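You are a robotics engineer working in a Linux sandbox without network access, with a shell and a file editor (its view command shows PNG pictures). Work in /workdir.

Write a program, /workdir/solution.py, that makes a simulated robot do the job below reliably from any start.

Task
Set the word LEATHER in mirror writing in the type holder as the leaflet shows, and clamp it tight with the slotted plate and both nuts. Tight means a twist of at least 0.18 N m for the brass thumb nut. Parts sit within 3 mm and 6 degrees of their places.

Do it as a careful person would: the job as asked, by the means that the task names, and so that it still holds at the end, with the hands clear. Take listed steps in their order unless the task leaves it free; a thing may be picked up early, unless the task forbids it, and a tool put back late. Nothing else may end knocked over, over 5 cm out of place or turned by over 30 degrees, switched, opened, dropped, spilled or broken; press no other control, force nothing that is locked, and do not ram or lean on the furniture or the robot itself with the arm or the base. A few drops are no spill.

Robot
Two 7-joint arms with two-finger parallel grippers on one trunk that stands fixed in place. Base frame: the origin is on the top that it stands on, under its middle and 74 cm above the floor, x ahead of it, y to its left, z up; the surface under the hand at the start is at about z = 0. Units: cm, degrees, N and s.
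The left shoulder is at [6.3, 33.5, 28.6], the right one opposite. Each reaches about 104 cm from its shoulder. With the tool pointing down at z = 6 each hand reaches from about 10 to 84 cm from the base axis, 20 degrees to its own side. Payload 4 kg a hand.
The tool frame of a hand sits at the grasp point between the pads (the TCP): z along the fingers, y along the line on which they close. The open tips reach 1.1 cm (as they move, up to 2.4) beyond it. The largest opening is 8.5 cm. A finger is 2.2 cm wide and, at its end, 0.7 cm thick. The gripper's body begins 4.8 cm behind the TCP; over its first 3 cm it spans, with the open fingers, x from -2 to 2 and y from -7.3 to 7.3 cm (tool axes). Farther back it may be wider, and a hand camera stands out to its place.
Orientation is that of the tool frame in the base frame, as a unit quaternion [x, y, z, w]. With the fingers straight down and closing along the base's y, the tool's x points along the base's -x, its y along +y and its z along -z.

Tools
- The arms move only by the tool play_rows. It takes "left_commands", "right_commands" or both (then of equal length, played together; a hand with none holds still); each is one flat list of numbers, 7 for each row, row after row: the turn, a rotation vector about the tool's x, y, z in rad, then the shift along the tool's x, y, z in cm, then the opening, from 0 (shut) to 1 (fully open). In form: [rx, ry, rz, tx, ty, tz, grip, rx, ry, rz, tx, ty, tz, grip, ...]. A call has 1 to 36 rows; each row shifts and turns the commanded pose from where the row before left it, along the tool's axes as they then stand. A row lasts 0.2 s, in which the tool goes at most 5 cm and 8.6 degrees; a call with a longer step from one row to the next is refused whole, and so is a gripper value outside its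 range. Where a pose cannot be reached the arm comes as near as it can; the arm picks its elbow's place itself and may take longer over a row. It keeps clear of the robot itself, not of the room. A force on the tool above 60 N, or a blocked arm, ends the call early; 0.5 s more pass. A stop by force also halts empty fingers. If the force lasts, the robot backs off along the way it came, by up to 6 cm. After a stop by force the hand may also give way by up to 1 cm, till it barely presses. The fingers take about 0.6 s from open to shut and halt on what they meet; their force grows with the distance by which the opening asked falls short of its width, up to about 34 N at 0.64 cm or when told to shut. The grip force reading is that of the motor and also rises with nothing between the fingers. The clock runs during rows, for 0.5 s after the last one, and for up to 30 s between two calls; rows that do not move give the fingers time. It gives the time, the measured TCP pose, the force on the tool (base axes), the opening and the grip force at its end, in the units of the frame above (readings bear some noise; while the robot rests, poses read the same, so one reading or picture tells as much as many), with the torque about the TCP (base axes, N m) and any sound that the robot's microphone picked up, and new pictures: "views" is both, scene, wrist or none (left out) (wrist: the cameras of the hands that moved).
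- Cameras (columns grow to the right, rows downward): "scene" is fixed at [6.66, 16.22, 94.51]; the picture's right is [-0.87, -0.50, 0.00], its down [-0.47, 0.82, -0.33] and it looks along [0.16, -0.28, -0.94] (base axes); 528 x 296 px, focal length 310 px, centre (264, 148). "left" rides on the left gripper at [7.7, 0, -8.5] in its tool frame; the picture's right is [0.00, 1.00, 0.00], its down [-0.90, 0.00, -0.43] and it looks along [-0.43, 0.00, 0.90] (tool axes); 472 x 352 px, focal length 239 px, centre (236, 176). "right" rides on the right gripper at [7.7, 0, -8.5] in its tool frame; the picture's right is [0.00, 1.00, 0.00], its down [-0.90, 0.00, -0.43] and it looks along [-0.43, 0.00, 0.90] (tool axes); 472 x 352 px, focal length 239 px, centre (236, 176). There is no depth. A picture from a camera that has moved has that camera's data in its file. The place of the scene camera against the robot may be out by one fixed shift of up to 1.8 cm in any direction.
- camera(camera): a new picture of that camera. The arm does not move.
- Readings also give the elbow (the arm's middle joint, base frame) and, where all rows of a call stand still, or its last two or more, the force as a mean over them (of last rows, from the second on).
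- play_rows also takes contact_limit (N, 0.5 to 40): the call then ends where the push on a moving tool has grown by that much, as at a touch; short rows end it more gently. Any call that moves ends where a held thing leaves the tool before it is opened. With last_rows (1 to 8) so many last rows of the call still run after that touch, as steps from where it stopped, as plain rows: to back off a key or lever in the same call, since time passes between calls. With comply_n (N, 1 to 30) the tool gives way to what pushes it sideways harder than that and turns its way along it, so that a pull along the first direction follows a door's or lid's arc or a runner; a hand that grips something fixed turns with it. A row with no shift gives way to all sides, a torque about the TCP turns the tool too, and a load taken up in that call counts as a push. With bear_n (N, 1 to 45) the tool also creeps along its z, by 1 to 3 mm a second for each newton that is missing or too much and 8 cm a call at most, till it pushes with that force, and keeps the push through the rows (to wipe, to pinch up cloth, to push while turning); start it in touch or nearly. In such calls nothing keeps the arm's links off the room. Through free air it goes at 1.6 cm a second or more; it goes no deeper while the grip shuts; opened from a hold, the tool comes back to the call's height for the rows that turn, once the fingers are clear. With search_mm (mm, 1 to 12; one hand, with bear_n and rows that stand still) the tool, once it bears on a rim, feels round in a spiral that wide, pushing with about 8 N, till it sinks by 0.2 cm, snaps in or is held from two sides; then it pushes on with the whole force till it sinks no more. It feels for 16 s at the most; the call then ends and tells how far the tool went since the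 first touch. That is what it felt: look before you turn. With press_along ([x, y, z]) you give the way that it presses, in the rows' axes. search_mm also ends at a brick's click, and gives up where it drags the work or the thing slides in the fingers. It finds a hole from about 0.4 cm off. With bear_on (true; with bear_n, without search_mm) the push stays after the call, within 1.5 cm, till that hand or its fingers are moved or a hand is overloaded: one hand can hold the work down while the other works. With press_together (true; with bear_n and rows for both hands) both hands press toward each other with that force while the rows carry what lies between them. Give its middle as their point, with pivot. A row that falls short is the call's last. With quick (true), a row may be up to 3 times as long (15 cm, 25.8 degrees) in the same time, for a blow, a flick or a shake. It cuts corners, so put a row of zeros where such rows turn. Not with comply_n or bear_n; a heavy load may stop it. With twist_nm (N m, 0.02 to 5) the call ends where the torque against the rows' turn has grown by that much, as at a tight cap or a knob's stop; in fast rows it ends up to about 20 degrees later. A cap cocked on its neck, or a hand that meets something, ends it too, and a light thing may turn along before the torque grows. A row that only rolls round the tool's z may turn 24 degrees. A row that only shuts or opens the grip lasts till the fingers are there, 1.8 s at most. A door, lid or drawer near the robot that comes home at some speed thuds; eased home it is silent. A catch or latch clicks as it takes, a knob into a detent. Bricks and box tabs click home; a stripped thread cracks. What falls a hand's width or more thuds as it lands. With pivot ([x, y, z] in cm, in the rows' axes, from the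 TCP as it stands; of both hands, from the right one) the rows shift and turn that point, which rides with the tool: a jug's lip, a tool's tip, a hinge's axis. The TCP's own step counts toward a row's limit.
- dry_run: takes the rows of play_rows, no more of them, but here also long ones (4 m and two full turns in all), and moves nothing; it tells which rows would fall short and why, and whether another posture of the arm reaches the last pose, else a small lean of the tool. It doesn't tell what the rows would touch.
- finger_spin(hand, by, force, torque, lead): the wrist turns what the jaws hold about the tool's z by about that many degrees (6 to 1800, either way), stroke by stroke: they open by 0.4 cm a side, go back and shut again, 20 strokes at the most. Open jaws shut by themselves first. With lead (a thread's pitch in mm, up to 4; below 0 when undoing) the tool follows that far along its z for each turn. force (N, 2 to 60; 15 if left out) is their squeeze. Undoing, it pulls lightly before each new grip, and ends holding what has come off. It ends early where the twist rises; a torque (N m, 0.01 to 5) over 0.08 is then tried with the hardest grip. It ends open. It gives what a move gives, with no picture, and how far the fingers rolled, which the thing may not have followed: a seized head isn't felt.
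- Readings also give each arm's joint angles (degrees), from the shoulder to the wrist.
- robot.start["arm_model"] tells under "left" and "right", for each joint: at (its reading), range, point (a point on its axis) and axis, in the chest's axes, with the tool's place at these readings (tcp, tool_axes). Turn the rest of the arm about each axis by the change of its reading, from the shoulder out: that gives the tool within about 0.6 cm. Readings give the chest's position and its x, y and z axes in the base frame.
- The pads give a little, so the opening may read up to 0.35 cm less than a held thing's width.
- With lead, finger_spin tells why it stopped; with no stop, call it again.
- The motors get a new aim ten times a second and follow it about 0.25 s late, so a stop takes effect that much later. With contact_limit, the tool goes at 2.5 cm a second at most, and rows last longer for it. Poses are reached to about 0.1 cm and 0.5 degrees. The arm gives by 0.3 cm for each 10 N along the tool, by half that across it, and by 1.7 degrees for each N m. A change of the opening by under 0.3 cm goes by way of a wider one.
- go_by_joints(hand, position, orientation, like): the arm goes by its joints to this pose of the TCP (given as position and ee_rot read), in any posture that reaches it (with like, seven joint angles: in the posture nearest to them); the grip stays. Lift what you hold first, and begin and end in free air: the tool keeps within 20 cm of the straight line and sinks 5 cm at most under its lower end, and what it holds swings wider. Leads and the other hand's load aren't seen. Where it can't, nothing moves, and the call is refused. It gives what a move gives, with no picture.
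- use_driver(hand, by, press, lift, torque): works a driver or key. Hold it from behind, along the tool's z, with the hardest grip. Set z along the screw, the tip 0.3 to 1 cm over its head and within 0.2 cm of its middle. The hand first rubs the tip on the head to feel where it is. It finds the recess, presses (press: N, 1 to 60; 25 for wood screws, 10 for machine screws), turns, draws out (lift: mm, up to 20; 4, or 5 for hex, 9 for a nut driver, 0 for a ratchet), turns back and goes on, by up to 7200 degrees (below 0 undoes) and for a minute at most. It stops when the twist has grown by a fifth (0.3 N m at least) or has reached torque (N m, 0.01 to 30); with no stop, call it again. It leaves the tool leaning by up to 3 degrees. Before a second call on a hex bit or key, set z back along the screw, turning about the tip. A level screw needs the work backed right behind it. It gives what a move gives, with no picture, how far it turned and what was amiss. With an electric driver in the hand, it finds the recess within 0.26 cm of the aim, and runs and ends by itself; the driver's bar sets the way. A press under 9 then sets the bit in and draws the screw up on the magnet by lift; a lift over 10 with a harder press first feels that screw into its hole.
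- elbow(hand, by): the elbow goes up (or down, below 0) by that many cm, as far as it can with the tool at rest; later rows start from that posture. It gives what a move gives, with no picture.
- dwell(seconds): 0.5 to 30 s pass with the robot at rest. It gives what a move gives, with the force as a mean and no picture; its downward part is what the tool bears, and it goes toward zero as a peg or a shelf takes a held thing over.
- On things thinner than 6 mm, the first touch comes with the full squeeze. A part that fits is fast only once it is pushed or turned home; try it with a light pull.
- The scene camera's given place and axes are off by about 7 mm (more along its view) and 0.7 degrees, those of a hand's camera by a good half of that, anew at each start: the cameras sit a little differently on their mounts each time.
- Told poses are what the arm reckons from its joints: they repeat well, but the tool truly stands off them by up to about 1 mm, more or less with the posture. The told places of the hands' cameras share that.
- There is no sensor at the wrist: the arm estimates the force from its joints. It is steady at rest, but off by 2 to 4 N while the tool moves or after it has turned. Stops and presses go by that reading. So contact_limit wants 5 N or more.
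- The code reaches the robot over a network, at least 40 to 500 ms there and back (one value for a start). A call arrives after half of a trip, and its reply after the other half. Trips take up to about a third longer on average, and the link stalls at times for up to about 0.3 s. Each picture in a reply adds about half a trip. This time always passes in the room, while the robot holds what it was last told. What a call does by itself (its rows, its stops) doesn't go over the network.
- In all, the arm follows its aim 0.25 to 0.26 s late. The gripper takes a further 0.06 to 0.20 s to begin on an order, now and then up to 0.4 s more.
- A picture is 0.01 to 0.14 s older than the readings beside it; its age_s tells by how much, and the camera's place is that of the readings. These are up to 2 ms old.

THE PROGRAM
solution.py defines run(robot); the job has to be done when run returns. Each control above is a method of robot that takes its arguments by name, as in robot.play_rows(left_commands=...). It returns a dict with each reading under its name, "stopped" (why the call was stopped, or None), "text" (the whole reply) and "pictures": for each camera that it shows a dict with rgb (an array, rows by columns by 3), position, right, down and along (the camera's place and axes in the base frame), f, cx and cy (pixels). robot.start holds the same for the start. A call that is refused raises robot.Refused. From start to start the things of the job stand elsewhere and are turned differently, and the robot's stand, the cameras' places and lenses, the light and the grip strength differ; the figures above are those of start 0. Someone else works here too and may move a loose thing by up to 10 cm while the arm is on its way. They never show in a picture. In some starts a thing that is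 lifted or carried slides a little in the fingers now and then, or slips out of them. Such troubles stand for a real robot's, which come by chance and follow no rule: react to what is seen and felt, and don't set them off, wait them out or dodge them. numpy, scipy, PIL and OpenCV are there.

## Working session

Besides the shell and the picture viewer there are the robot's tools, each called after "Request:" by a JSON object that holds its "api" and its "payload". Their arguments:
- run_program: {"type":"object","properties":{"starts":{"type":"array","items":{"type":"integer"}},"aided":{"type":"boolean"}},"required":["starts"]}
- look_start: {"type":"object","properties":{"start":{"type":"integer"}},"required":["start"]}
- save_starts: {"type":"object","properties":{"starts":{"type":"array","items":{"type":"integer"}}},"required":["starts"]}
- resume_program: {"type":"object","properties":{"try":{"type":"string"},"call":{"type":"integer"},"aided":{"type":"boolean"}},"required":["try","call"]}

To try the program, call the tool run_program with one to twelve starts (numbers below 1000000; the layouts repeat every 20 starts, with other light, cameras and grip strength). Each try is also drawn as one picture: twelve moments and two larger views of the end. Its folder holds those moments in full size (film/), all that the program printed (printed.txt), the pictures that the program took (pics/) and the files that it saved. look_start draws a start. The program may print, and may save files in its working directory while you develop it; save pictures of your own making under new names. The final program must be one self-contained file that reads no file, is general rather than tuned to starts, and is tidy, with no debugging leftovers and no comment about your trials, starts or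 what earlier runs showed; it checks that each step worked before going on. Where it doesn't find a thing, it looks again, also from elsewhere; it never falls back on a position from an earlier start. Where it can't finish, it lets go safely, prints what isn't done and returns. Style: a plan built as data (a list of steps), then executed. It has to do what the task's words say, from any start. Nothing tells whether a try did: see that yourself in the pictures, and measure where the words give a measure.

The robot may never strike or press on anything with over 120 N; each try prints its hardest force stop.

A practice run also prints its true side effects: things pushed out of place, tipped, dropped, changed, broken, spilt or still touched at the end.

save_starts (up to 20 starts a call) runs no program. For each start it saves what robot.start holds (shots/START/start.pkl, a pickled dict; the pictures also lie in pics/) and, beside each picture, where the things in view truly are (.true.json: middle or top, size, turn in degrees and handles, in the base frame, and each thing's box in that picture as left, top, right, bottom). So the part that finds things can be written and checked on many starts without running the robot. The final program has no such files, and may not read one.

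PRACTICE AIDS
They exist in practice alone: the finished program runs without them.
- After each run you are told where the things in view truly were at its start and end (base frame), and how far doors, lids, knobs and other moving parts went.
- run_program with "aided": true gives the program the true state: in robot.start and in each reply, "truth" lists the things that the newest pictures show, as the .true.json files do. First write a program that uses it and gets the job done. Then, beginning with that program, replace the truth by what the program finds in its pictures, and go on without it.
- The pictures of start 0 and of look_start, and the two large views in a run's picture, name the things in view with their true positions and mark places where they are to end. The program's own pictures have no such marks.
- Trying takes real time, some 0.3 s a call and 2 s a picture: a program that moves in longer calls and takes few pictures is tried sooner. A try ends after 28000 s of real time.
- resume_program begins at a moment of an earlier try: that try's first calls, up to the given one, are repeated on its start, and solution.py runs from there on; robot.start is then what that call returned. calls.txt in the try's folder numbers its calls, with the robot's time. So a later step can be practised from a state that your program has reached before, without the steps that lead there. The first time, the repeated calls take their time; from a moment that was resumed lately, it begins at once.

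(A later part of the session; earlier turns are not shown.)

```bash
cd /workdir; grep -v "holder \[\|settled\|in_seat  Seat([A-Z]" runs/021_start163/log.txt | tail -n +10 | cut -c1-200; for s in 0 1 15; do echo == $s; grep -A22 "EVENT" /tmp/fake$s.txt | grep -v find_sloping | head -18 | cut -c1-170; done
```

```text
 20     truth t typ[30.0, 4.3, 3.0]-90.0/0 h typ[30.0, 5.8, 3.0]-90.0/0
 22     truth type [41.9, 4.4, 0.5]-91.0/0
 27  find_sloping_plate [V20 V22 V24 V26] [34.8, 7.7, 0.2]  -> plate<34.78 7.67 0.00 y88.4> (2.6s)
 27 examine  plate<34.81 7.67 -0.03 y88.5> -> plate<34.78 7.67 0.00 y88.4> (2.7s)
 27 plan_move  plate<34.78 7.67 0.00 y88.4> Seat(plate 0.00) -> None (0.5s)
 43  find_sloping_plate [V36 V38 V40 V42] [34.4, -5.3, 0.2]  -> plate<34.51 -4.88 0.00 y88.6> (2.5s)
 43 examine  plate<34.43 -5.32 0.00 y88.4> -> plate<34.51 -4.88 0.00 y88.6> (2.7s)
 43 plan_move  plate<34.51 -4.88 0.00 y88.6> Seat(plate 0.00) -> [left Grasp(<-4.00 -1.50 2.53 y0.0v> w1.0 o2.3 c3.77) <40.00 -17.49 0.00 y48.6> False] (0.5s)
 43 > pick  plate<34.51 -4.88 0.00 y88.6> Grasp(<-4.00 -1.50 2.53 y0.0v> w1.0 o2.3 c3.77)
 50 > set_down  <40.00 -17.49 0.00 y48.6>
 66  find_sloping_plate [V59 V61 V63 V65] [40.0, -17.5, 0.2]  -> plate<40.00 -17.53 0.00 y48.7> (2.8s)
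 66 examine  plate<40.00 -17.49 0.00 y48.6> -> plate<40.00 -17.53 0.00 y48.7> (3.0s)
 66 plan_move  plate<40.00 -17.53 0.00 y48.7> Seat(plate 0.00) -> [left Grasp(<0.00 0.00 2.34 y0.0v> w4.0 o5.6 c1.07) <0.00 0.00 2.23 y0.0> True] (0.1s)
 70 > pick  plate<40.00 -17.53 0.00 y48.7> Grasp(<0.00 0.00 2.34 y0.0v> w4.0 o5.6 c1.07)
 73     truth slott[40.0, -17.6, 0.3]-131.0/0
 76    truth slott[40.0, -17.5, 0.3]-131.0/0
 77 load V76 plate<-0.03 -0.00 2.34 y0.0v> at <39.98 -17.49 0.03 y48.9 t0.1> moved 0.03
 78 > insert  Seat(plate 0.00) <0.00 0.00 2.23 y0.0>
 80     truth a typ[30.0, 2.7, 3.0]-90.0/0 t typ[30.0, 4.3, 3.0]-90.0/0 h typ[30.0, 5.8, 3.0]-90.0/0 slott[30.0, 4.5, 5.7]90.0/0
 81  load V80 plate<-0.01 -0.01 2.41 y0.1 t0.4v> at <30.04 4.56 5.38 y-89.8 t0.1> moved 0.07
 83  play_rows {'contact_limit': 6} [30.0, 4.5, 4.7] [0.8, -0.1, -2.4] 4.00 [stopped in row 19 (left hand): the force on the tool changed by as muc]
 92 examine  plate<30.02 4.52 2.23 y-90.0> -> plate<29.99 4.52 2.25 y-90.3> (0.1s)
 92 in_seat  Seat(plate 0.00) [V89 V91] -> plate<-0.01 -0.02 2.25 y-0.2> (0.0s)
 92 STEP take the hands clear t 845.50
 93 END t 849.40 cpu 13.28
== 0
256  EVENT plate<23.09 13.97 2.77 y37.0 t31.3> 0.16 -0.58
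256  go_by_joints {'hand': 'right'} [25.0, 4.5, 7.8] [0.0, 0.0, 0.0] 0 [the held thing left the tool]
257  TROUBLE insert the plate slipped out of the fingers (0.1s)
257 PRINT Trying to lay on the slotted plate: the plate slipped out of the fingers
268 examine  plate<25.00 12.99 0.00 y0.0> -> plate<23.09 13.96 2.74 y37.0 t31.4> (3.6s)
268 plan_move  plate<23.09 13.96 2.74 y37.0 t31.4> Seat(plate 0.00) -> None (0.2s)
271 HAND HIT <19.96 11.93 5.60 y37.0v>
271 play_rows {'contact_limit': 6} [20.0, 11.9, 5.9] [0.0, 0.0, 0.0] 0 [the force on the tool changed]
283 examine  plate<14.41 7.44 2.74 y37.0 t31.4> -> plate<23.09 13.96 2.73 y36.9 t31.3> (3.4s)
283 plan_move  plate<23.09 13.96 2.73 y36.9 t31.3> Seat(plate 0.00) -> None (0.2s)
286 HAND HIT <19.96 11.92 5.59 y36.9v>
286 play_rows {'contact_limit': 6} [20.0, 11.9, 5.9] [0.0, 0.0, 0.0] 0 [the force on the tool changed]
298 examine  plate<14.41 7.43 2.73 y36.9 t31.3> -> plate<23.09 13.96 2.74 y37.0 t31.4> (3.5s)
298 plan_move  plate<23.09 13.96 2.74 y37.0 t31.4> Seat(plate 0.00) -> None (0.2s)
301 HAND HIT <19.96 11.92 5.59 y37.0v>
301 play_rows {'contact_limit': 6} [20.0, 11.9, 5.9] [0.0, 0.0, 0.0] 0 [the force on the tool changed]
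313 examine  plate<14.41 7.43 2.74 y37.0 t31.4> -> plate<23.09 13.96 2.74 y36.9 t31.4> (3.4s)
313 plan_move  plate<23.09 13.96 2.74 y36.9 t31.4> Seat(plate 0.00) -> None (0.2s)
== 1
281  EVENT plate<32.30 4.27 3.04 y81.3 t47.5> -0.09 1.08
281  go_by_joints {'hand': 'right'} [30.0, 4.5, 7.8] [0.0, 0.0, 0.0] 0 [the held thing left the tool]
282  TROUBLE insert the plate slipped out of the fingers (0.1s)
282 PRINT Trying to lay on the slotted plate: the plate slipped out of the fingers
293 examine  plate<33.49 14.00 0.00 y0.0> -> plate<32.31 4.25 3.05 y81.4 t47.5> (3.1s)
293 plan_move  plate<32.31 4.25 3.05 y81.4 t47.5> Seat(plate 0.00) -> None (1.5s)
296 HAND HIT <32.12 0.58 7.06 y-98.6v>
296 play_rows {'contact_limit': 6} [32.1, 0.6, 7.4] [0.0, 0.0, 0.0] 0 [the force on the tool changed]
308 examine  plate<30.37 -8.55 3.05 y81.4 t47.5> -> plate<32.29 4.29 3.04 y81.4 t47.4> (3.0s)
308 plan_move  plate<32.29 4.29 3.04 y81.4 t47.4> Seat(plate 0.00) -> None (1.4s)
311 HAND HIT <32.10 0.62 7.11 y-98.6v>
311 play_rows {'contact_limit': 6} [32.1, 0.6, 7.4] [0.0, 0.0, 0.0] 0 [the force on the tool changed]
323 examine  plate<30.34 -8.52 3.04 y81.4 t47.4> -> plate<32.28 4.29 3.04 y81.3 t47.5> (2.8s)
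323 plan_move  plate<32.28 4.29 3.04 y81.3 t47.5> Seat(plate 0.00) -> None (1.4s)
326 HAND HIT <32.10 0.62 7.11 y-98.7v>
326 play_rows {'contact_limit': 6} [32.1, 0.6, 7.4] [0.0, 0.0, 0.0] 0 [the force on the tool changed]
338 examine  plate<30.34 -8.51 3.04 y81.3 t47.5> -> plate<32.28 4.29 3.04 y81.3 t47.4> (3.0s)
338 plan_move  plate<32.28 4.29 3.04 y81.3 t47.4> Seat(plate 0.00) -> None (1.5s)
== 15
254  EVENT plate<32.66 8.79 2.49 y87.6 t51.2> -0.00 1.25
254  go_by_joints {'hand': 'right'} [30.0, 4.5, 7.8] [0.0, 0.0, 0.0] 0 [the held thing left the tool]
255  TROUBLE insert the plate slipped out of the fingers (0.1s)
255 PRINT Trying to lay on the slotted plate: the plate slipped out of the fingers
266 examine  plate<29.09 14.44 0.00 y0.0> -> plate<32.67 8.79 2.50 y87.7 t51.2> (3.0s)
266 plan_move  plate<32.67 8.79 2.50 y87.7 t51.2> Seat(plate 0.00) -> None (1.5s)
269 HAND HIT <32.91 5.08 6.16 y-92.3v>
269 play_rows {'contact_limit': 6} [32.9, 5.1, 6.5] [0.0, 0.0, 0.0] 0 [the force on the tool changed]
281 examine  plate<32.14 -4.20 2.50 y87.7 t51.2> -> plate<32.63 8.81 2.50 y87.7 t51.2> (2.9s)
281 plan_move  plate<32.63 8.81 2.50 y87.7 t51.2> Seat(plate 0.00) -> None (1.4s)
284 HAND HIT <32.87 5.09 6.16 y-92.3v>
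284 play_rows {'contact_limit': 6} [32.9, 5.1, 6.5] [0.0, 0.0, 0.0] 0 [the force on the tool changed]
296 examine  plate<32.11 -4.18 2.50 y87.7 t51.2> -> plate<32.63 8.81 2.50 y87.7 t51.0> (2.8s)
296 plan_move  plate<32.63 8.81 2.50 y87.7 t51.0> Seat(plate 0.00) -> None (1.4s)
299 HAND HIT <32.87 5.09 6.16 y-92.3v>
299 play_rows {'contact_limit': 6} [32.9, 5.1, 6.5] [0.0, 0.0, 0.0] 0 [the force on the tool changed]
311 examine  plate<32.11 -4.18 2.50 y87.7 t51.0> -> plate<32.63 8.80 2.50 y87.7 t51.1> (2.9s)
311 plan_move  plate<32.63 8.80 2.50 y87.7 t51.1> Seat(plate 0.00) -> None (1.4s)
```

```bash
cd /workdir; ls; wc -l src/*.py; cat dev/build.sh; ls runs 2>/dev/null | tail; cat src/g_job.py
```

```text
dev
pics
runs
shots
solution.py
src
start0
  161 src/a_geometry.py
  147 src/b_shapes.py
  489 src/c_vision.py
  176 src/d_arm.py
  421 src/e_bench.py
  246 src/f_grasp.py
  327 src/g_job.py
   83 src/z_log.py
 2050 total
cd /workdir; if [ "$1" = final ]; then cat src/[a-y]_*.py > solution.py; else cat src/[a-z]_*.py $1 > solution.py; fi; python -m py_compile solution.py && wc -l solution.py; rm -rf __pycache__
017_start168
017_start169
017_start171
017_start172
017_start173
017_start177
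017_start178
019_start163
020_start163
021_start163


# ------------------------------------------------------------------------- handling parts

# N m, both well over the 0.18 that counts as tight. The lesser is for fingers that keep slipping.
TORQUE, LESSER_TORQUE = 0.26, 0.22
# Doubts about a part's pose in the fingers once it has been carried.
PLATE_IN_HAND = (0.3, 0.1, 0.2, 0.05, 3, 1)
BRASS_IN_HAND = (0.02, 0.02, 0.3, 0.01, 0.01, 0.01)


def pick(bench, part, grasp):
    """Take hold of the part, after a last look from just above it."""
    arm, tool = bench.arm, part.pose @ grasp.tool
    arm.grip(grasp.opening)
    bench.travel(tool)
    over = part.corners()[:, 2].max() + 1 - put(tool, hand_points(grasp.opening))[:, 2].min()
    arm.move(shift(z=max(over, 2.5)) @ tool)
    view = bench.masked(arm.look())
    if part.rough:
        pose = part.pose if brass_match(view, part.middle)(part) > 0.2 else None
    else:
        pose = refit([view], part, (*LEVEL, 2), AROUND, 0.06)
    if pose is None or apart(pose[:3, 3], part.pose[:3, 3]) > 0.6:
        raise Trouble(f"the {part.kind} is no longer where it was")
    part.pose, tool = pose, pose @ grasp.tool
    if arm.feel(tool) and arm.aim[2, 3] > tool[2, 3] + 0.25:
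        bench.barred.append(tool)
        raise Trouble(f"the fingers met something beside the {part.kind}")
    arm.grip(0)
    if abs(arm.width - grasp.width) > grasp.width_doubt + 0.35 * part.rough:
        bench.barred.append(tool)
        raise Trouble(f"the fingers did not close on the {part.kind}")
    bench.loose.remove(part)
    bench.taken_from, arm.load = part.pose, Part(part.kind, inv(grasp.tool), rough=part.rough)


def sight_load(arm, view, doubt, tries):
    """Measure anew where the held part sits in the fingers. Gives how far that is from before."""
    before = arm.load.pose
    pose = refit([view], Part(arm.load.kind, view.tool @ before), doubt, tries, 0.12)
    if pose is not None:
        arm.load.pose = inv(view.tool) @ pose
    return norm((arm.load.pose - before)[:3, 3])


def lift(arm):
    if arm.feel(shift(z=2) @ arm.aim, 0.5, 15):
        arm.grip(arm.width + 0.8)
        raise Trouble("the part does not come free")


def lower_over(bench, tool):
    """Go to just above everything on the table, over this pose of the tool."""
    arm = bench.arm
    if arm.load and arm.load.kind != PLATE:
        bench.carry(tool)
    else:
        bench.travel(tool)
    low = shift(z=FREE_HEIGHT - put(tool, arm.bulk())[:, 2].min()) @ tool
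    if arm.aim[2, 3] > low[2, 3] + 0.5:
        arm.move(low)


def let_go(arm):
    arm.grip(arm.width + 0.8)
    arm.rise(3.5)


def set_down(bench, pose):
    """Leave the held part on the table at this pose."""
    arm = bench.arm
    tool = pose @ inv(arm.load.pose)
    lower_over(bench, tool)
    if not arm.feel(shift(z=1) @ tool, 0.5):
        arm.feel(shift(z=-0.3) @ tool, 0.15, 6)
    bench.loose.append(Part(arm.load.kind, pose, 1.0, arm.load.rough))
    bench.used_places.append(pose[:3, 3])
    let_go(arm)


def work_down(arm, height):
    """Feel round for as long as that sinks the held part. Gives whether it came this low."""
    before = np.inf
    while height < arm.measured()[2, 3] < before - 0.15:
        before = arm.measured()[2, 3]
        arm.play([arm.aim] * 2, bear_n=8, search_mm=3)
    return arm.measured()[2, 3] <= height


def insert(bench, seat, goal):
    """Aim the held part at its seat by sight, and feel it in."""
    arm = bench.arm
    aside = shift(-0.3 if seat.kind in FONT else 0)
    lower_over(bench, bench.holder @ aside @ goal @ inv(arm.load.pose))
    view = arm.look()
    doubt = PLATE_IN_HAND if seat.kind == PLATE else BRASS_IN_HAND
    if sight_load(arm, view, doubt, np.outer((0, 0.25, 0.5, 0.75), (0, 0, -1))) > 0.7:
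        raise Slip(f"the {seat.kind} has slid in the fingers")
    holder = bench.sight_holder([view], [one.at(view.tool) for one in arm.load.boxes()])
    tool, beside = (holder @ way @ goal @ inv(arm.load.pose) for way in (shift(), aside))
    high, proud = {PLATE: (2.5, 0.5), NUT: (0.9, 0.14)}.get(seat.kind, (0.9, 0.35))
    touched = arm.feel(shift(z=high + 0.1) @ beside, 0.4) or arm.feel(shift(z=high) @ tool, 0.4)
    if not touched:
        arm.feel(shift(z=-0.3) @ tool, 0.15, 6)
    if not work_down(arm, tool[2, 3] + proud):
        bench.word_in_doubt |= seat.kind != NUT
        raise Trouble(f"the {seat.kind} does not go in")
    bench.loose.append(Part(seat.kind, holder @ goal, 1.0))
    if seat.kind == NUT:
        arm.spin(720, TORQUE)
    let_go(arm)


def look_at_seat(bench, seat, ahead=0):
    return bench.look_at(put(bench.holder, (seat.x + ahead, 0, seat.z + 0.5)))


def in_seat(bench, seat, views):
    """The part that the views show rightly in this seat, in the holder's frame, or None."""
    holder = bench.sight_holder(views)
    part = bench.settled(views, Part(seat.kind, holder @ seat.pose()))
    if part is None:
        return None
    pose = inv(holder) @ part.pose
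    square = lean(pose) < 3 and (seat.kind == NUT or abs(heading(pose)) < 6)
    near = apart(pose[:3, 3], (seat.x, 0)) < 0.3 and pose[2, 3] < seat.z + 0.35
    return Part(seat.kind, pose) if square and near else None


def proofread(bench, seats):
    """See that these types sit right. From one that does not, the word counts as not set."""
    views = []
    for seat in seats:
        for ahead in (None, -1.8, 0.5):
            views = views if ahead is None else look_at_seat(bench, seat, ahead)
            if views and in_seat(bench, seat, views):
                break
        else:
            for later in TYPE_SEATS[TYPE_SEATS.index(seat):]:
                if later in bench.placed and PLATE_SEAT not in bench.placed:
                    pose = bench.holder @ bench.placed.pop(later).pose
                    bench.loose.append(Part(later.kind, pose, 1.0))
            raise Trouble(f"the {seat.kind} does not sit right")


def transfer(bench, part, seat, arm, grasp, goal, direct):
    """Move the part as planned."""
    if direct and bench.word_in_doubt:
        bench.word_in_doubt = False
        proofread(bench, [filled for filled in TYPE_SEATS if filled in bench.placed])
    bench.use(arm)
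    pick(bench, part, grasp)
    if direct:
        sight_load(arm, arm.look(), (*LEVEL, 0.01), AROUND[:1])
    lift(arm)
    if direct:
        insert(bench, seat, goal)
    else:
        set_down(bench, goal)


def draw_out(bench, plate):
    """Slide a hemmed-in plate toward the open. Gives whether it went."""
    strokes = list(strokes_for(bench, plate))
    if not strokes:
        return False
    _, arm, start, end = max(strokes, key=itemgetter(0))
    bench.use(arm)
    arm.grip(0)
    lower_over(bench, start)
    arm.feel(start, force=6)
    arm.feel(end @ inv(start) @ arm.aim, 0.5, 12)
    slid = (arm.aim - start)[:2, 3]
    plate.pose, bench.word_in_doubt = shift(*slid) @ plate.pose, True
    arm.move(shift(*-0.02 * slid, 3.5) @ arm.aim)
    if norm(slid) < 1:
        bench.barred.append(start)
    return norm(slid) >= 1


def advance(bench, seat):
    """Make one move toward filling the seat, or see that it is filled."""
    part = bench.find(seat.kind)
    if seat.near(part, bench.holder):
        seated = in_seat(bench, seat, bench.last_views[:2])
        if seated:
            bench.loose.remove(part)
            bench.placed[seat], bench.used_places = seated, []
            return
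    move = plan_move(bench, part, seat)
    if move:
        transfer(bench, part, seat, *move)
        return
    bench.barred.clear()
    if part.kind != PLATE or not draw_out(bench, part):
        raise Trouble(f"there is no way to take hold of the {part.kind}")


# -------------------------------------------------------------------------------- the job

def park_arms(bench):
    for arm in (bench.arm, bench.idle):
        arm.swing(arm.park, arm.parked)


def survey(bench):
    """Find and measure the holder, then whatever stands round it."""
    views = []
    for places in OVERVIEWS:
        views += bench.look_over(places)
        bench.leaflet = find_leaflet(views)
        bench.holder = next((pose for pose in map(find_holder, views) if pose is not None), None)
        if bench.holder is not None and bench.leaflet:
            break
    if bench.holder is None:
        raise Trouble("the type holder is not to be seen")
    bench.take_stock(bench.calibrate(views))


def set_part(bench, seat):
    """Fill this seat, and first any earlier one whose part has been upset."""
    for due in SEATS[:SEATS.index(seat) + 1]:
        for _ in range(10):
            if due not in bench.placed:
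                advance(bench, due)
        if due not in bench.placed:
            raise Trouble(f"the {due.kind} is still not in its place")


def check_word(bench):
    set_part(bench, TYPE_SEATS[-1])
    proofread(bench, TYPE_SEATS)


def tighten(bench, seat, times):
    """Turn the nut until it has taken the torque so many times, each from a fresh grip."""
    grasp = Grasp(shift(z=tips(2.5) - 0.1) @ DOWN, 2.5, 3.8)
    ways = [(arm, way_in(bench, arm, seat, grasp)) for arm in (bench.arm, bench.idle)]
    arm, goal = next(((arm, goal) for arm, goal in ways if goal is not None), (None, None))
    if arm is None:
        raise Trouble("neither arm reaches the nut")
    bench.use(arm)
    for torque in [TORQUE] * 2 * times + [LESSER_TORQUE] * 4:
        arm.grip(grasp.opening)
        lower_over(bench, bench.holder @ goal @ grasp.tool)
        if arm.feel(bench.sight_holder([arm.look()]) @ goal @ grasp.tool):
            raise Trouble("the fingers do not get round the nut")
        times -= arm.spin(900, torque)
        arm.rise(3.5)
        if not times:
            return
    raise Trouble("the nut does not take the torque")


def check_clamp(bench):
    for seat in NUT_SEATS:
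        nut = in_seat(bench, seat, look_at_seat(bench, seat))
        if not nut or nut.pose[2, 3] > HOLDER_HEIGHT + PLATE_HEIGHT + 0.35:
            raise Trouble("a nut is not down on the plate")


def withdraw(bench):
    bench.travel(bench.arm.park)


PLAN = [
    ("raise both arms", park_arms, ()),
    ("survey the table", survey, ()),
    *[(f"set the {seat.kind} type", set_part, (seat,)) for seat in TYPE_SEATS],
    ("proofread the word", check_word, ()),
    ("lay on the slotted plate", set_part, (PLATE_SEAT,)),
    ("start the right nut", set_part, (NUT_SEATS[0],)),
    ("start the left nut", set_part, (NUT_SEATS[1],)),
    ("tighten the left nut", tighten, (NUT_SEATS[1], 3)),
    ("tighten the right nut", tighten, (NUT_SEATS[0], 3)),
    ("try the left nut again", tighten, (NUT_SEATS[1], 1)),
    ("see that both nuts are down", check_clamp, ()),
    ("proofread the clamped word", check_word, ()),
]
ATTEMPTS, REPEATS = 25, 5


def recover(bench):
    """Leave the working hand empty and slack, and look where a part has fallen."""
    arm = bench.arm
    if arm.load:
        poses = standing_places(bench, arm, Part(arm.load.kind, arm.aim @ arm.load.pose),
                                Grasp(inv(arm.load.pose), arm.width, arm.width + 0.8), turn())
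        set_down(bench, next(poses, bench.taken_from))
    elif arm.opening == 0:
        let_go(arm)
    if arm.lost:
        lost, arm.lost = arm.lost, None
        if PLATE_SEAT not in bench.placed and not lost.clear_of(bench.placed_boxes(), 7):
            bench.word_in_doubt = True
        if lost.kind == PLATE:
            bench.enter(lost)
        else:
            bench.take_stock(bench.look_at(lost.middle, PLATE_VIEWS, 16))


def carry_out(bench, name, action, arguments):
    """Try a step until it has worked, or keeps failing in the same way. Gives whether it has."""
    troubles = Counter()
    for _ in range(ATTEMPTS):
        try:
            recover(bench)
            action(bench, *arguments)
            return True
        except (Trouble, bench.robot.Refused, np.linalg.LinAlgError, cv2.error) as trouble:
            print(f"Trying to {name}: {trouble}")
            troubles[str(trouble)] += not isinstance(trouble, Slip)
            if troubles[str(trouble)] == REPEATS:
                break
    return False


def run(robot):
    bench, undone = Bench(robot), list(PLAN)
    while undone and carry_out(bench, *undone[0]):
        undone.pop(0)
    carry_out(bench, "take the hands clear", withdraw, ())
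    if undone:
        print("Not done: " + "; ".join(name for name, _, _ in undone))
    else:
        print(f"{WORD} is set and clamped.")
```

```bash
cd /workdir; cat src/f_grasp.py
```

```text
# ------------------------------------------------------------------- seats and grasp plans

@dataclass(frozen=True)
class Seat:
    """Where a part belongs, in the holder's frame."""
    kind: str
    x: float
    z: float

    def pose(self, yaw=0):
        return flat(self.x, 0, self.z, yaw)

    def near(self, part, holder):
        x, y, z = put(inv(holder @ self.pose()), part.pose[:3, 3])
        return part.kind == self.kind and max(np.hypot(x, y), z) < 0.5

    def ways_in(self, tool):
        """The like poses that the part can be put in with, given the tool in the part's frame."""
        def suits(tool):
            if self.kind == NUT:
                return norm(tool[:2, 3]) < 0.1
            if self.kind == PLATE:
                return abs(tool[0, 3]) < 2 and abs(tool[1, 3]) < 0.1
            off_neighbour = tool[0, 3] + 1.2 < FONT[self.kind][0] / 2
            return abs(tool[1, 1]) > 0.9 and off_neighbour and tool[2, 3] < 4.2

        return [self.pose(yaw) for yaw in range(0, 360, PERIOD[self.kind])
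                if lean(tool @ DOWN) < 1 and suits(turn(z=yaw) @ tool)]


def type_seats():
    """The types lie packed against the pocket's first end; the last one sits amid the play."""
    widths = np.array([FONT[letter][0] for letter in WORD])
    places = POCKET_END - np.cumsum(widths + 0.01) + widths / 2
    places[-1] = (places[-1] + widths[-1] / 2 - POCKET_END) / 2
    return [Seat(letter, x, POCKET_FLOOR) for letter, x in zip(WORD, places)]


TYPE_SEATS = type_seats()
PLATE_SEAT = Seat(PLATE, 0, HOLDER_HEIGHT)
NUT_SEATS = [Seat(NUT, x, STUD_HEIGHT - 0.43) for x in (STUD_X, -STUD_X)]
SEATS = TYPE_SEATS + [PLATE_SEAT] + NUT_SEATS

QUARTER_TURNS = [turn(*vector) for vector in Rotation.create_group("O").as_rotvec(degrees=True)]
PAD = grid(1.05, 1.85, 0.1).reshape(-1, 3)[:, [0, 2, 1]] - (0, 0, 1.85)


@dataclass
class Grasp:
    """The tool's pose in the part's frame, the part's width there and the opening to come with."""
    tool: np.ndarray
    width: float
    opening: float
    cost: float = 0.0
    width_doubt: float = 0.3

    def room(self, part, boxes):
        points = np.vstack([hand_points(self.opening), hand_points(self.width)])
        points = put(part.pose @ self.tool, points)
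        return clearance(points, boxes) if points[:, 2].min() > 0.03 else 0


def holds_across(part, frame, half, tilt):
    """Grasps on one pair of a part's faces, by depth, offset and opening; the firmest first."""
    width = round(2 * half[1], 1)
    offsets = {PLATE: (1.5, 3, 4), NUT: (0.4, 0.8)}.get(part.kind, (abs(1.25 - half[0]), 0.9, 1.3))
    face = half * (0.3, 1, 1) if part.kind == NUT and not part.fallen else half
    depths, grasps = (1.6, 1.1, 0.8, 0.45, 0.35), []
    for depth, offset in product(depths, np.r_[0, offsets, np.negative(offsets)]):
        tip = shift(offset, 0, depth - half[2] - 1.1 * abs(np.sin(np.radians(tilt)))) @ turn(y=tilt)
        area = (abs(put(tip, PAD)) < face).all(1).sum() / 100
        if depth < 2 * half[2] - 0.01 and area > 0.3:
            cost = 0.7 / area + 0.3 * abs(offset) + abs(frame[1, 3]) + abs(tilt) / 60
            grasps += [Grasp(frame @ tip @ shift(z=-tips(width)), width, width + play, cost + extra)
                       for play, extra in ((min(1.6, 1.3 * width), 0), (0.7, 0.4))]
    return sorted(grasps, key=lambda grasp: grasp.cost)


def grasp_frames(kind):
    """Each way to face the part squarely: the tool's axes at its middle, its half sizes on them."""
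    for spin, quarter in product(range(0, 90, PERIOD[kind]), QUARTER_TURNS):
        pieces = solids(kind)[:1]
        if kind == PLATE:
            pieces = pieces + PLATE_RAILS
        elif kind == NUT:
            pieces = [box(NUT_RADIUS, NUT_RADIUS, (0, NUT_HEIGHT))]
        elif kind in FONT and abs(quarter[2, 1]) > 0.5:
            pieces = [box(*pieces[0].half[:2], (0, TYPE_HEIGHT))]
        elif kind in FONT and abs(quarter[1, 1]) > 0.5 and quarter[2, 2] > -0.5:
            pieces = solids(kind)
        for held in pieces:
            yield held.pose @ turn(z=spin) @ quarter, held.half @ abs(quarter[:3, :3])


def grasps_for(bench, part, tilts, suits=lambda tool: True):
    """For each attitude of the tool, the grasp that best keeps clear of the things nearby."""
    near, frames = bench.things_near(part), list(grasp_frames(part.kind))
    steepest = min(lean(part.pose @ frame @ DOWN) for frame, _ in frames)
    for (frame, sides), tilt in product(frames, tilts):
        if lean(part.pose @ frame @ DOWN) > steepest + 1 or sides[1] > 3:
            continue
        over_foot = part.kind in FONT and abs(frame[1, 1]) > 0.5 and sides[1] < 1
        foot = part.boxes()[1:] if over_foot else []
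        best = None
        for grasp in holds_across(part, frame, sides, tilt):
            if (best and grasp.cost + 0.4 > best.cost) or not suits(grasp.tool):
                continue
            room = grasp.room(part, near + foot)
            grasp.cost += 0.2 / np.clip(room, 0.01, 0.5)
            if room > 0.08 and (not best or grasp.cost < best.cost):
                best = grasp
        if best:
            yield best


def blunt_grasps(bench, part):
    """Wide grasps from above, which leave it to the fingers to square a hemmed-in part."""
    near, height = bench.things_near(part), part.corners()[:, 2].max() - 0.7 + tips(2.0)
    for yaw, offset in product(range(0, 360, 10), (0, 0.5, -0.5)):
        tool = flat(*part.middle[:2], height, yaw) @ shift(offset) @ DOWN
        grasp = Grasp(inv(part.pose) @ tool, 2.0, 4.4, 6 + abs(offset), 1.2)
        room = grasp.room(part, near)
        if room > 0.08:
            grasp.cost += 0.2 / room
            yield grasp


def free_spots(bench, part):
    """Bare places on the table; first the roomy ones near the part that both arms reach."""
    spots = put(bench.holder @ shift(y=4), grid(30, 20, 2).reshape(-1, 3))
    bare = bench.bareness(spots, 8 if part.kind == PLATE else 2)
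    room = np.min([one.distance(spots) for one in bench.low_things(part)]
                  + [one.distance(spots) - 4 for one in bench.tall_things()], axis=0)
    reach = np.array([norm((spots - arm.foot)[:, :2], axis=1) for arm in (bench.arm, bench.idle)])
    strain = np.maximum(abs(reach - 50) - 18, 0).sum(0)
    distance = norm((spots - part.middle)[:, :2], axis=1)
    cost = distance + 8 * strain - 5 * room.clip(0, 7) - 100 * bare
    for place in bench.used_places:
        cost += 12 * (norm((spots - place)[:, :2], axis=1) < 6)
    return spots[room > 3][np.argsort(cost[room > 3])][:60:4]


def can_go_on(bench, pose, low):
    """Whether an arm can come at a part in this pose in the way that its next move needs."""
    bulk, bearing = hand_points(4.0), np.degrees(np.arctan2(pose[1, 2], pose[0, 2]))
    if abs(pose[2, 2]) < 0.5:
        tools = [flat(*pose[:2, 3], 1.2, bearing + yaw) @ turn(y=55) @ shift(z=3.5) @ DOWN
                 for yaw in (-8, 8)]
    else:
        tools = [flat(*pose[:2, 3], 3.5, heading(pose) + yaw) @ DOWN for yaw in (0, 180)]
    return (all(clearance(put(tool, bulk), low) > 0.2 for tool in tools)
            and any(all(bench.effort(arm, tool, bulk) < np.inf for tool in tools)
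                    for arm in (bench.arm, bench.idle)))


def standing_places(bench, arm, part, grasp, attitude):
    """Poses on the bare table at which the arm can leave the part in this attitude."""
    bulk, things = hand_points(grasp.opening), bench.low_things(part) + bench.tall_things()
    lying = Part(part.kind, attitude)
    attitude = shift(*-lying.middle[:2], -lying.corners()[:, 2].min()) @ attitude
    tool = attitude @ grasp.tool
    if lean(tool @ DOWN) > 62 or put(tool, bulk)[:, 2].min() < 0.03:
        return
    across = grasp.tool @ turn(z=90)
    unturned = heading(part.pose @ across) - heading(attitude @ across)
    points = np.vstack([put(grasp.tool, bulk), surface(solids(part.kind), 1.5)])
    for spot, yaw in product(free_spots(bench, part), sorted(range(-180, 180, 20), key=abs)):
        pose = flat(*spot[:2], 0, unturned + yaw) @ attitude
        tool = pose @ grasp.tool
        if (clearance(put(pose, points), things) > 0.8 and bench.effort(arm, tool, bulk) < np.inf
                and abs(bench.posture(arm, tool)[6]) < 130):
            yield pose


def way_in(bench, arm, seat, grasp):
    """Of the seat's like poses, the one that twists this arm least, or None."""
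    postures = [(bench.posture(arm, bench.holder @ pose @ grasp.tool), pose)
                for pose in seat.ways_in(grasp.tool)]
    postures = [(abs(joints[6]), pose) for joints, pose in postures if joints is not None]
    return min(postures, key=itemgetter(0))[1] if postures else None


def attitudes(part, grasp):
    """(cost, attitude) to leave the part in: upright, or else on its way to that.

    A nut may be left leaning, so that it settles flat.
    """
    if part.kind == NUT:
        steps = [(cost, grasp.tool @ turn(y=s * angle) @ inv(grasp.tool))
                 for cost, angle in ((2, 25), (2.5, 45), (5, 90)) for s in (-1, 1)]
    else:
        steps = [(5, pose) for s in (-1, 1) for pose in (turn(y=90 * s), turn(x=98 * s))]
    return [(1.5, turn())] + (steps + [(8, part.pose)] if part.fallen else [])


def plan_move(bench, part, seat):
    """(arm, grasp, goal, direct): into the seat, or to where the part is better taken; or None."""
    options = []
    props = bench.placed_boxes() if part.kind == PLATE else bench.fixtures()
    ready = part.kind == seat.kind and not part.rough and lean(part.pose) < 1
    if ready and part.clear_of(props, 0.5):
        options += [(grasp.cost, grasp, None)
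                    for grasp in grasps_for(bench, part, [0], seat.ways_in)]
    for grasp in grasps_for(bench, part, (0, 35, -35, 55, -55) if part.fallen else (0, 20, -20)):
        options += [(grasp.cost + extra, grasp, attitude)
                    for extra, attitude in attitudes(part, grasp)]
    if part.kind != PLATE:
        options += [(grasp.cost + 8, grasp, part.pose) for grasp in blunt_grasps(bench, part)]
    options = [(cost + change, arm, grasp, attitude) for cost, grasp, attitude in options
               for change, arm in ((0, bench.arm), (0.8, bench.idle))]
    makeshifts, low = [], bench.low_things(part)
    for _, arm, grasp, attitude in sorted(options, key=itemgetter(0)):
        if len(makeshifts) > 500:
            break
        if bench.effort(arm, part.pose @ grasp.tool, hand_points(grasp.opening)) == np.inf:
            continue
        if attitude is None:
            goal = way_in(bench, arm, seat, grasp)
            if goal is not None:
                return arm, grasp, goal, True
            continue
        for goal in standing_places(bench, arm, part, grasp, attitude):
            makeshifts.append((arm, grasp, goal, False))
            if can_go_on(bench, goal, low):
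                return makeshifts[-1]
    return makeshifts[0] if makeshifts else None


def strokes_for(bench, plate):
    """(worth, arm, start, end): ways to slide the plate lengthwise by shut fingers in its slot.

    A stroke stops short of other things, and is worth the bare table that it crosses.
    """
    things = bench.low_things(plate) + bench.tall_things()
    for arm, way, yaw in product((bench.arm, bench.idle), (1, -1), (0, 180)):
        ahead = way * plate.pose[:3, 0] * (1, 1, 0)
        front = put(plate.pose, [(10 * way, y, PLATE_HEIGHT / 2) for y in (0, -1.4, 1.4)])
        length = next((n for n in range(13) if clearance(front + (n + 2) * ahead, things) < 0), 13)
        x, y, z = put(plate.pose, (way * (SLOT[0] - 1.5), 0, PLATE_HEIGHT))
        start = flat(x, y, max(z - 1.2, 0.1) + tips(0), heading(plate.pose) + yaw) @ DOWN
        end = shift(*length * ahead) @ start
        if all(bench.effort(arm, tool, hand_points(0)) < np.inf for tool in (start, end)):
            track = np.linspace(front[0], front[0] + length * ahead, 12)
            yield length * (0.2 + bench.bareness(track, 2).mean()), arm, start, end
```

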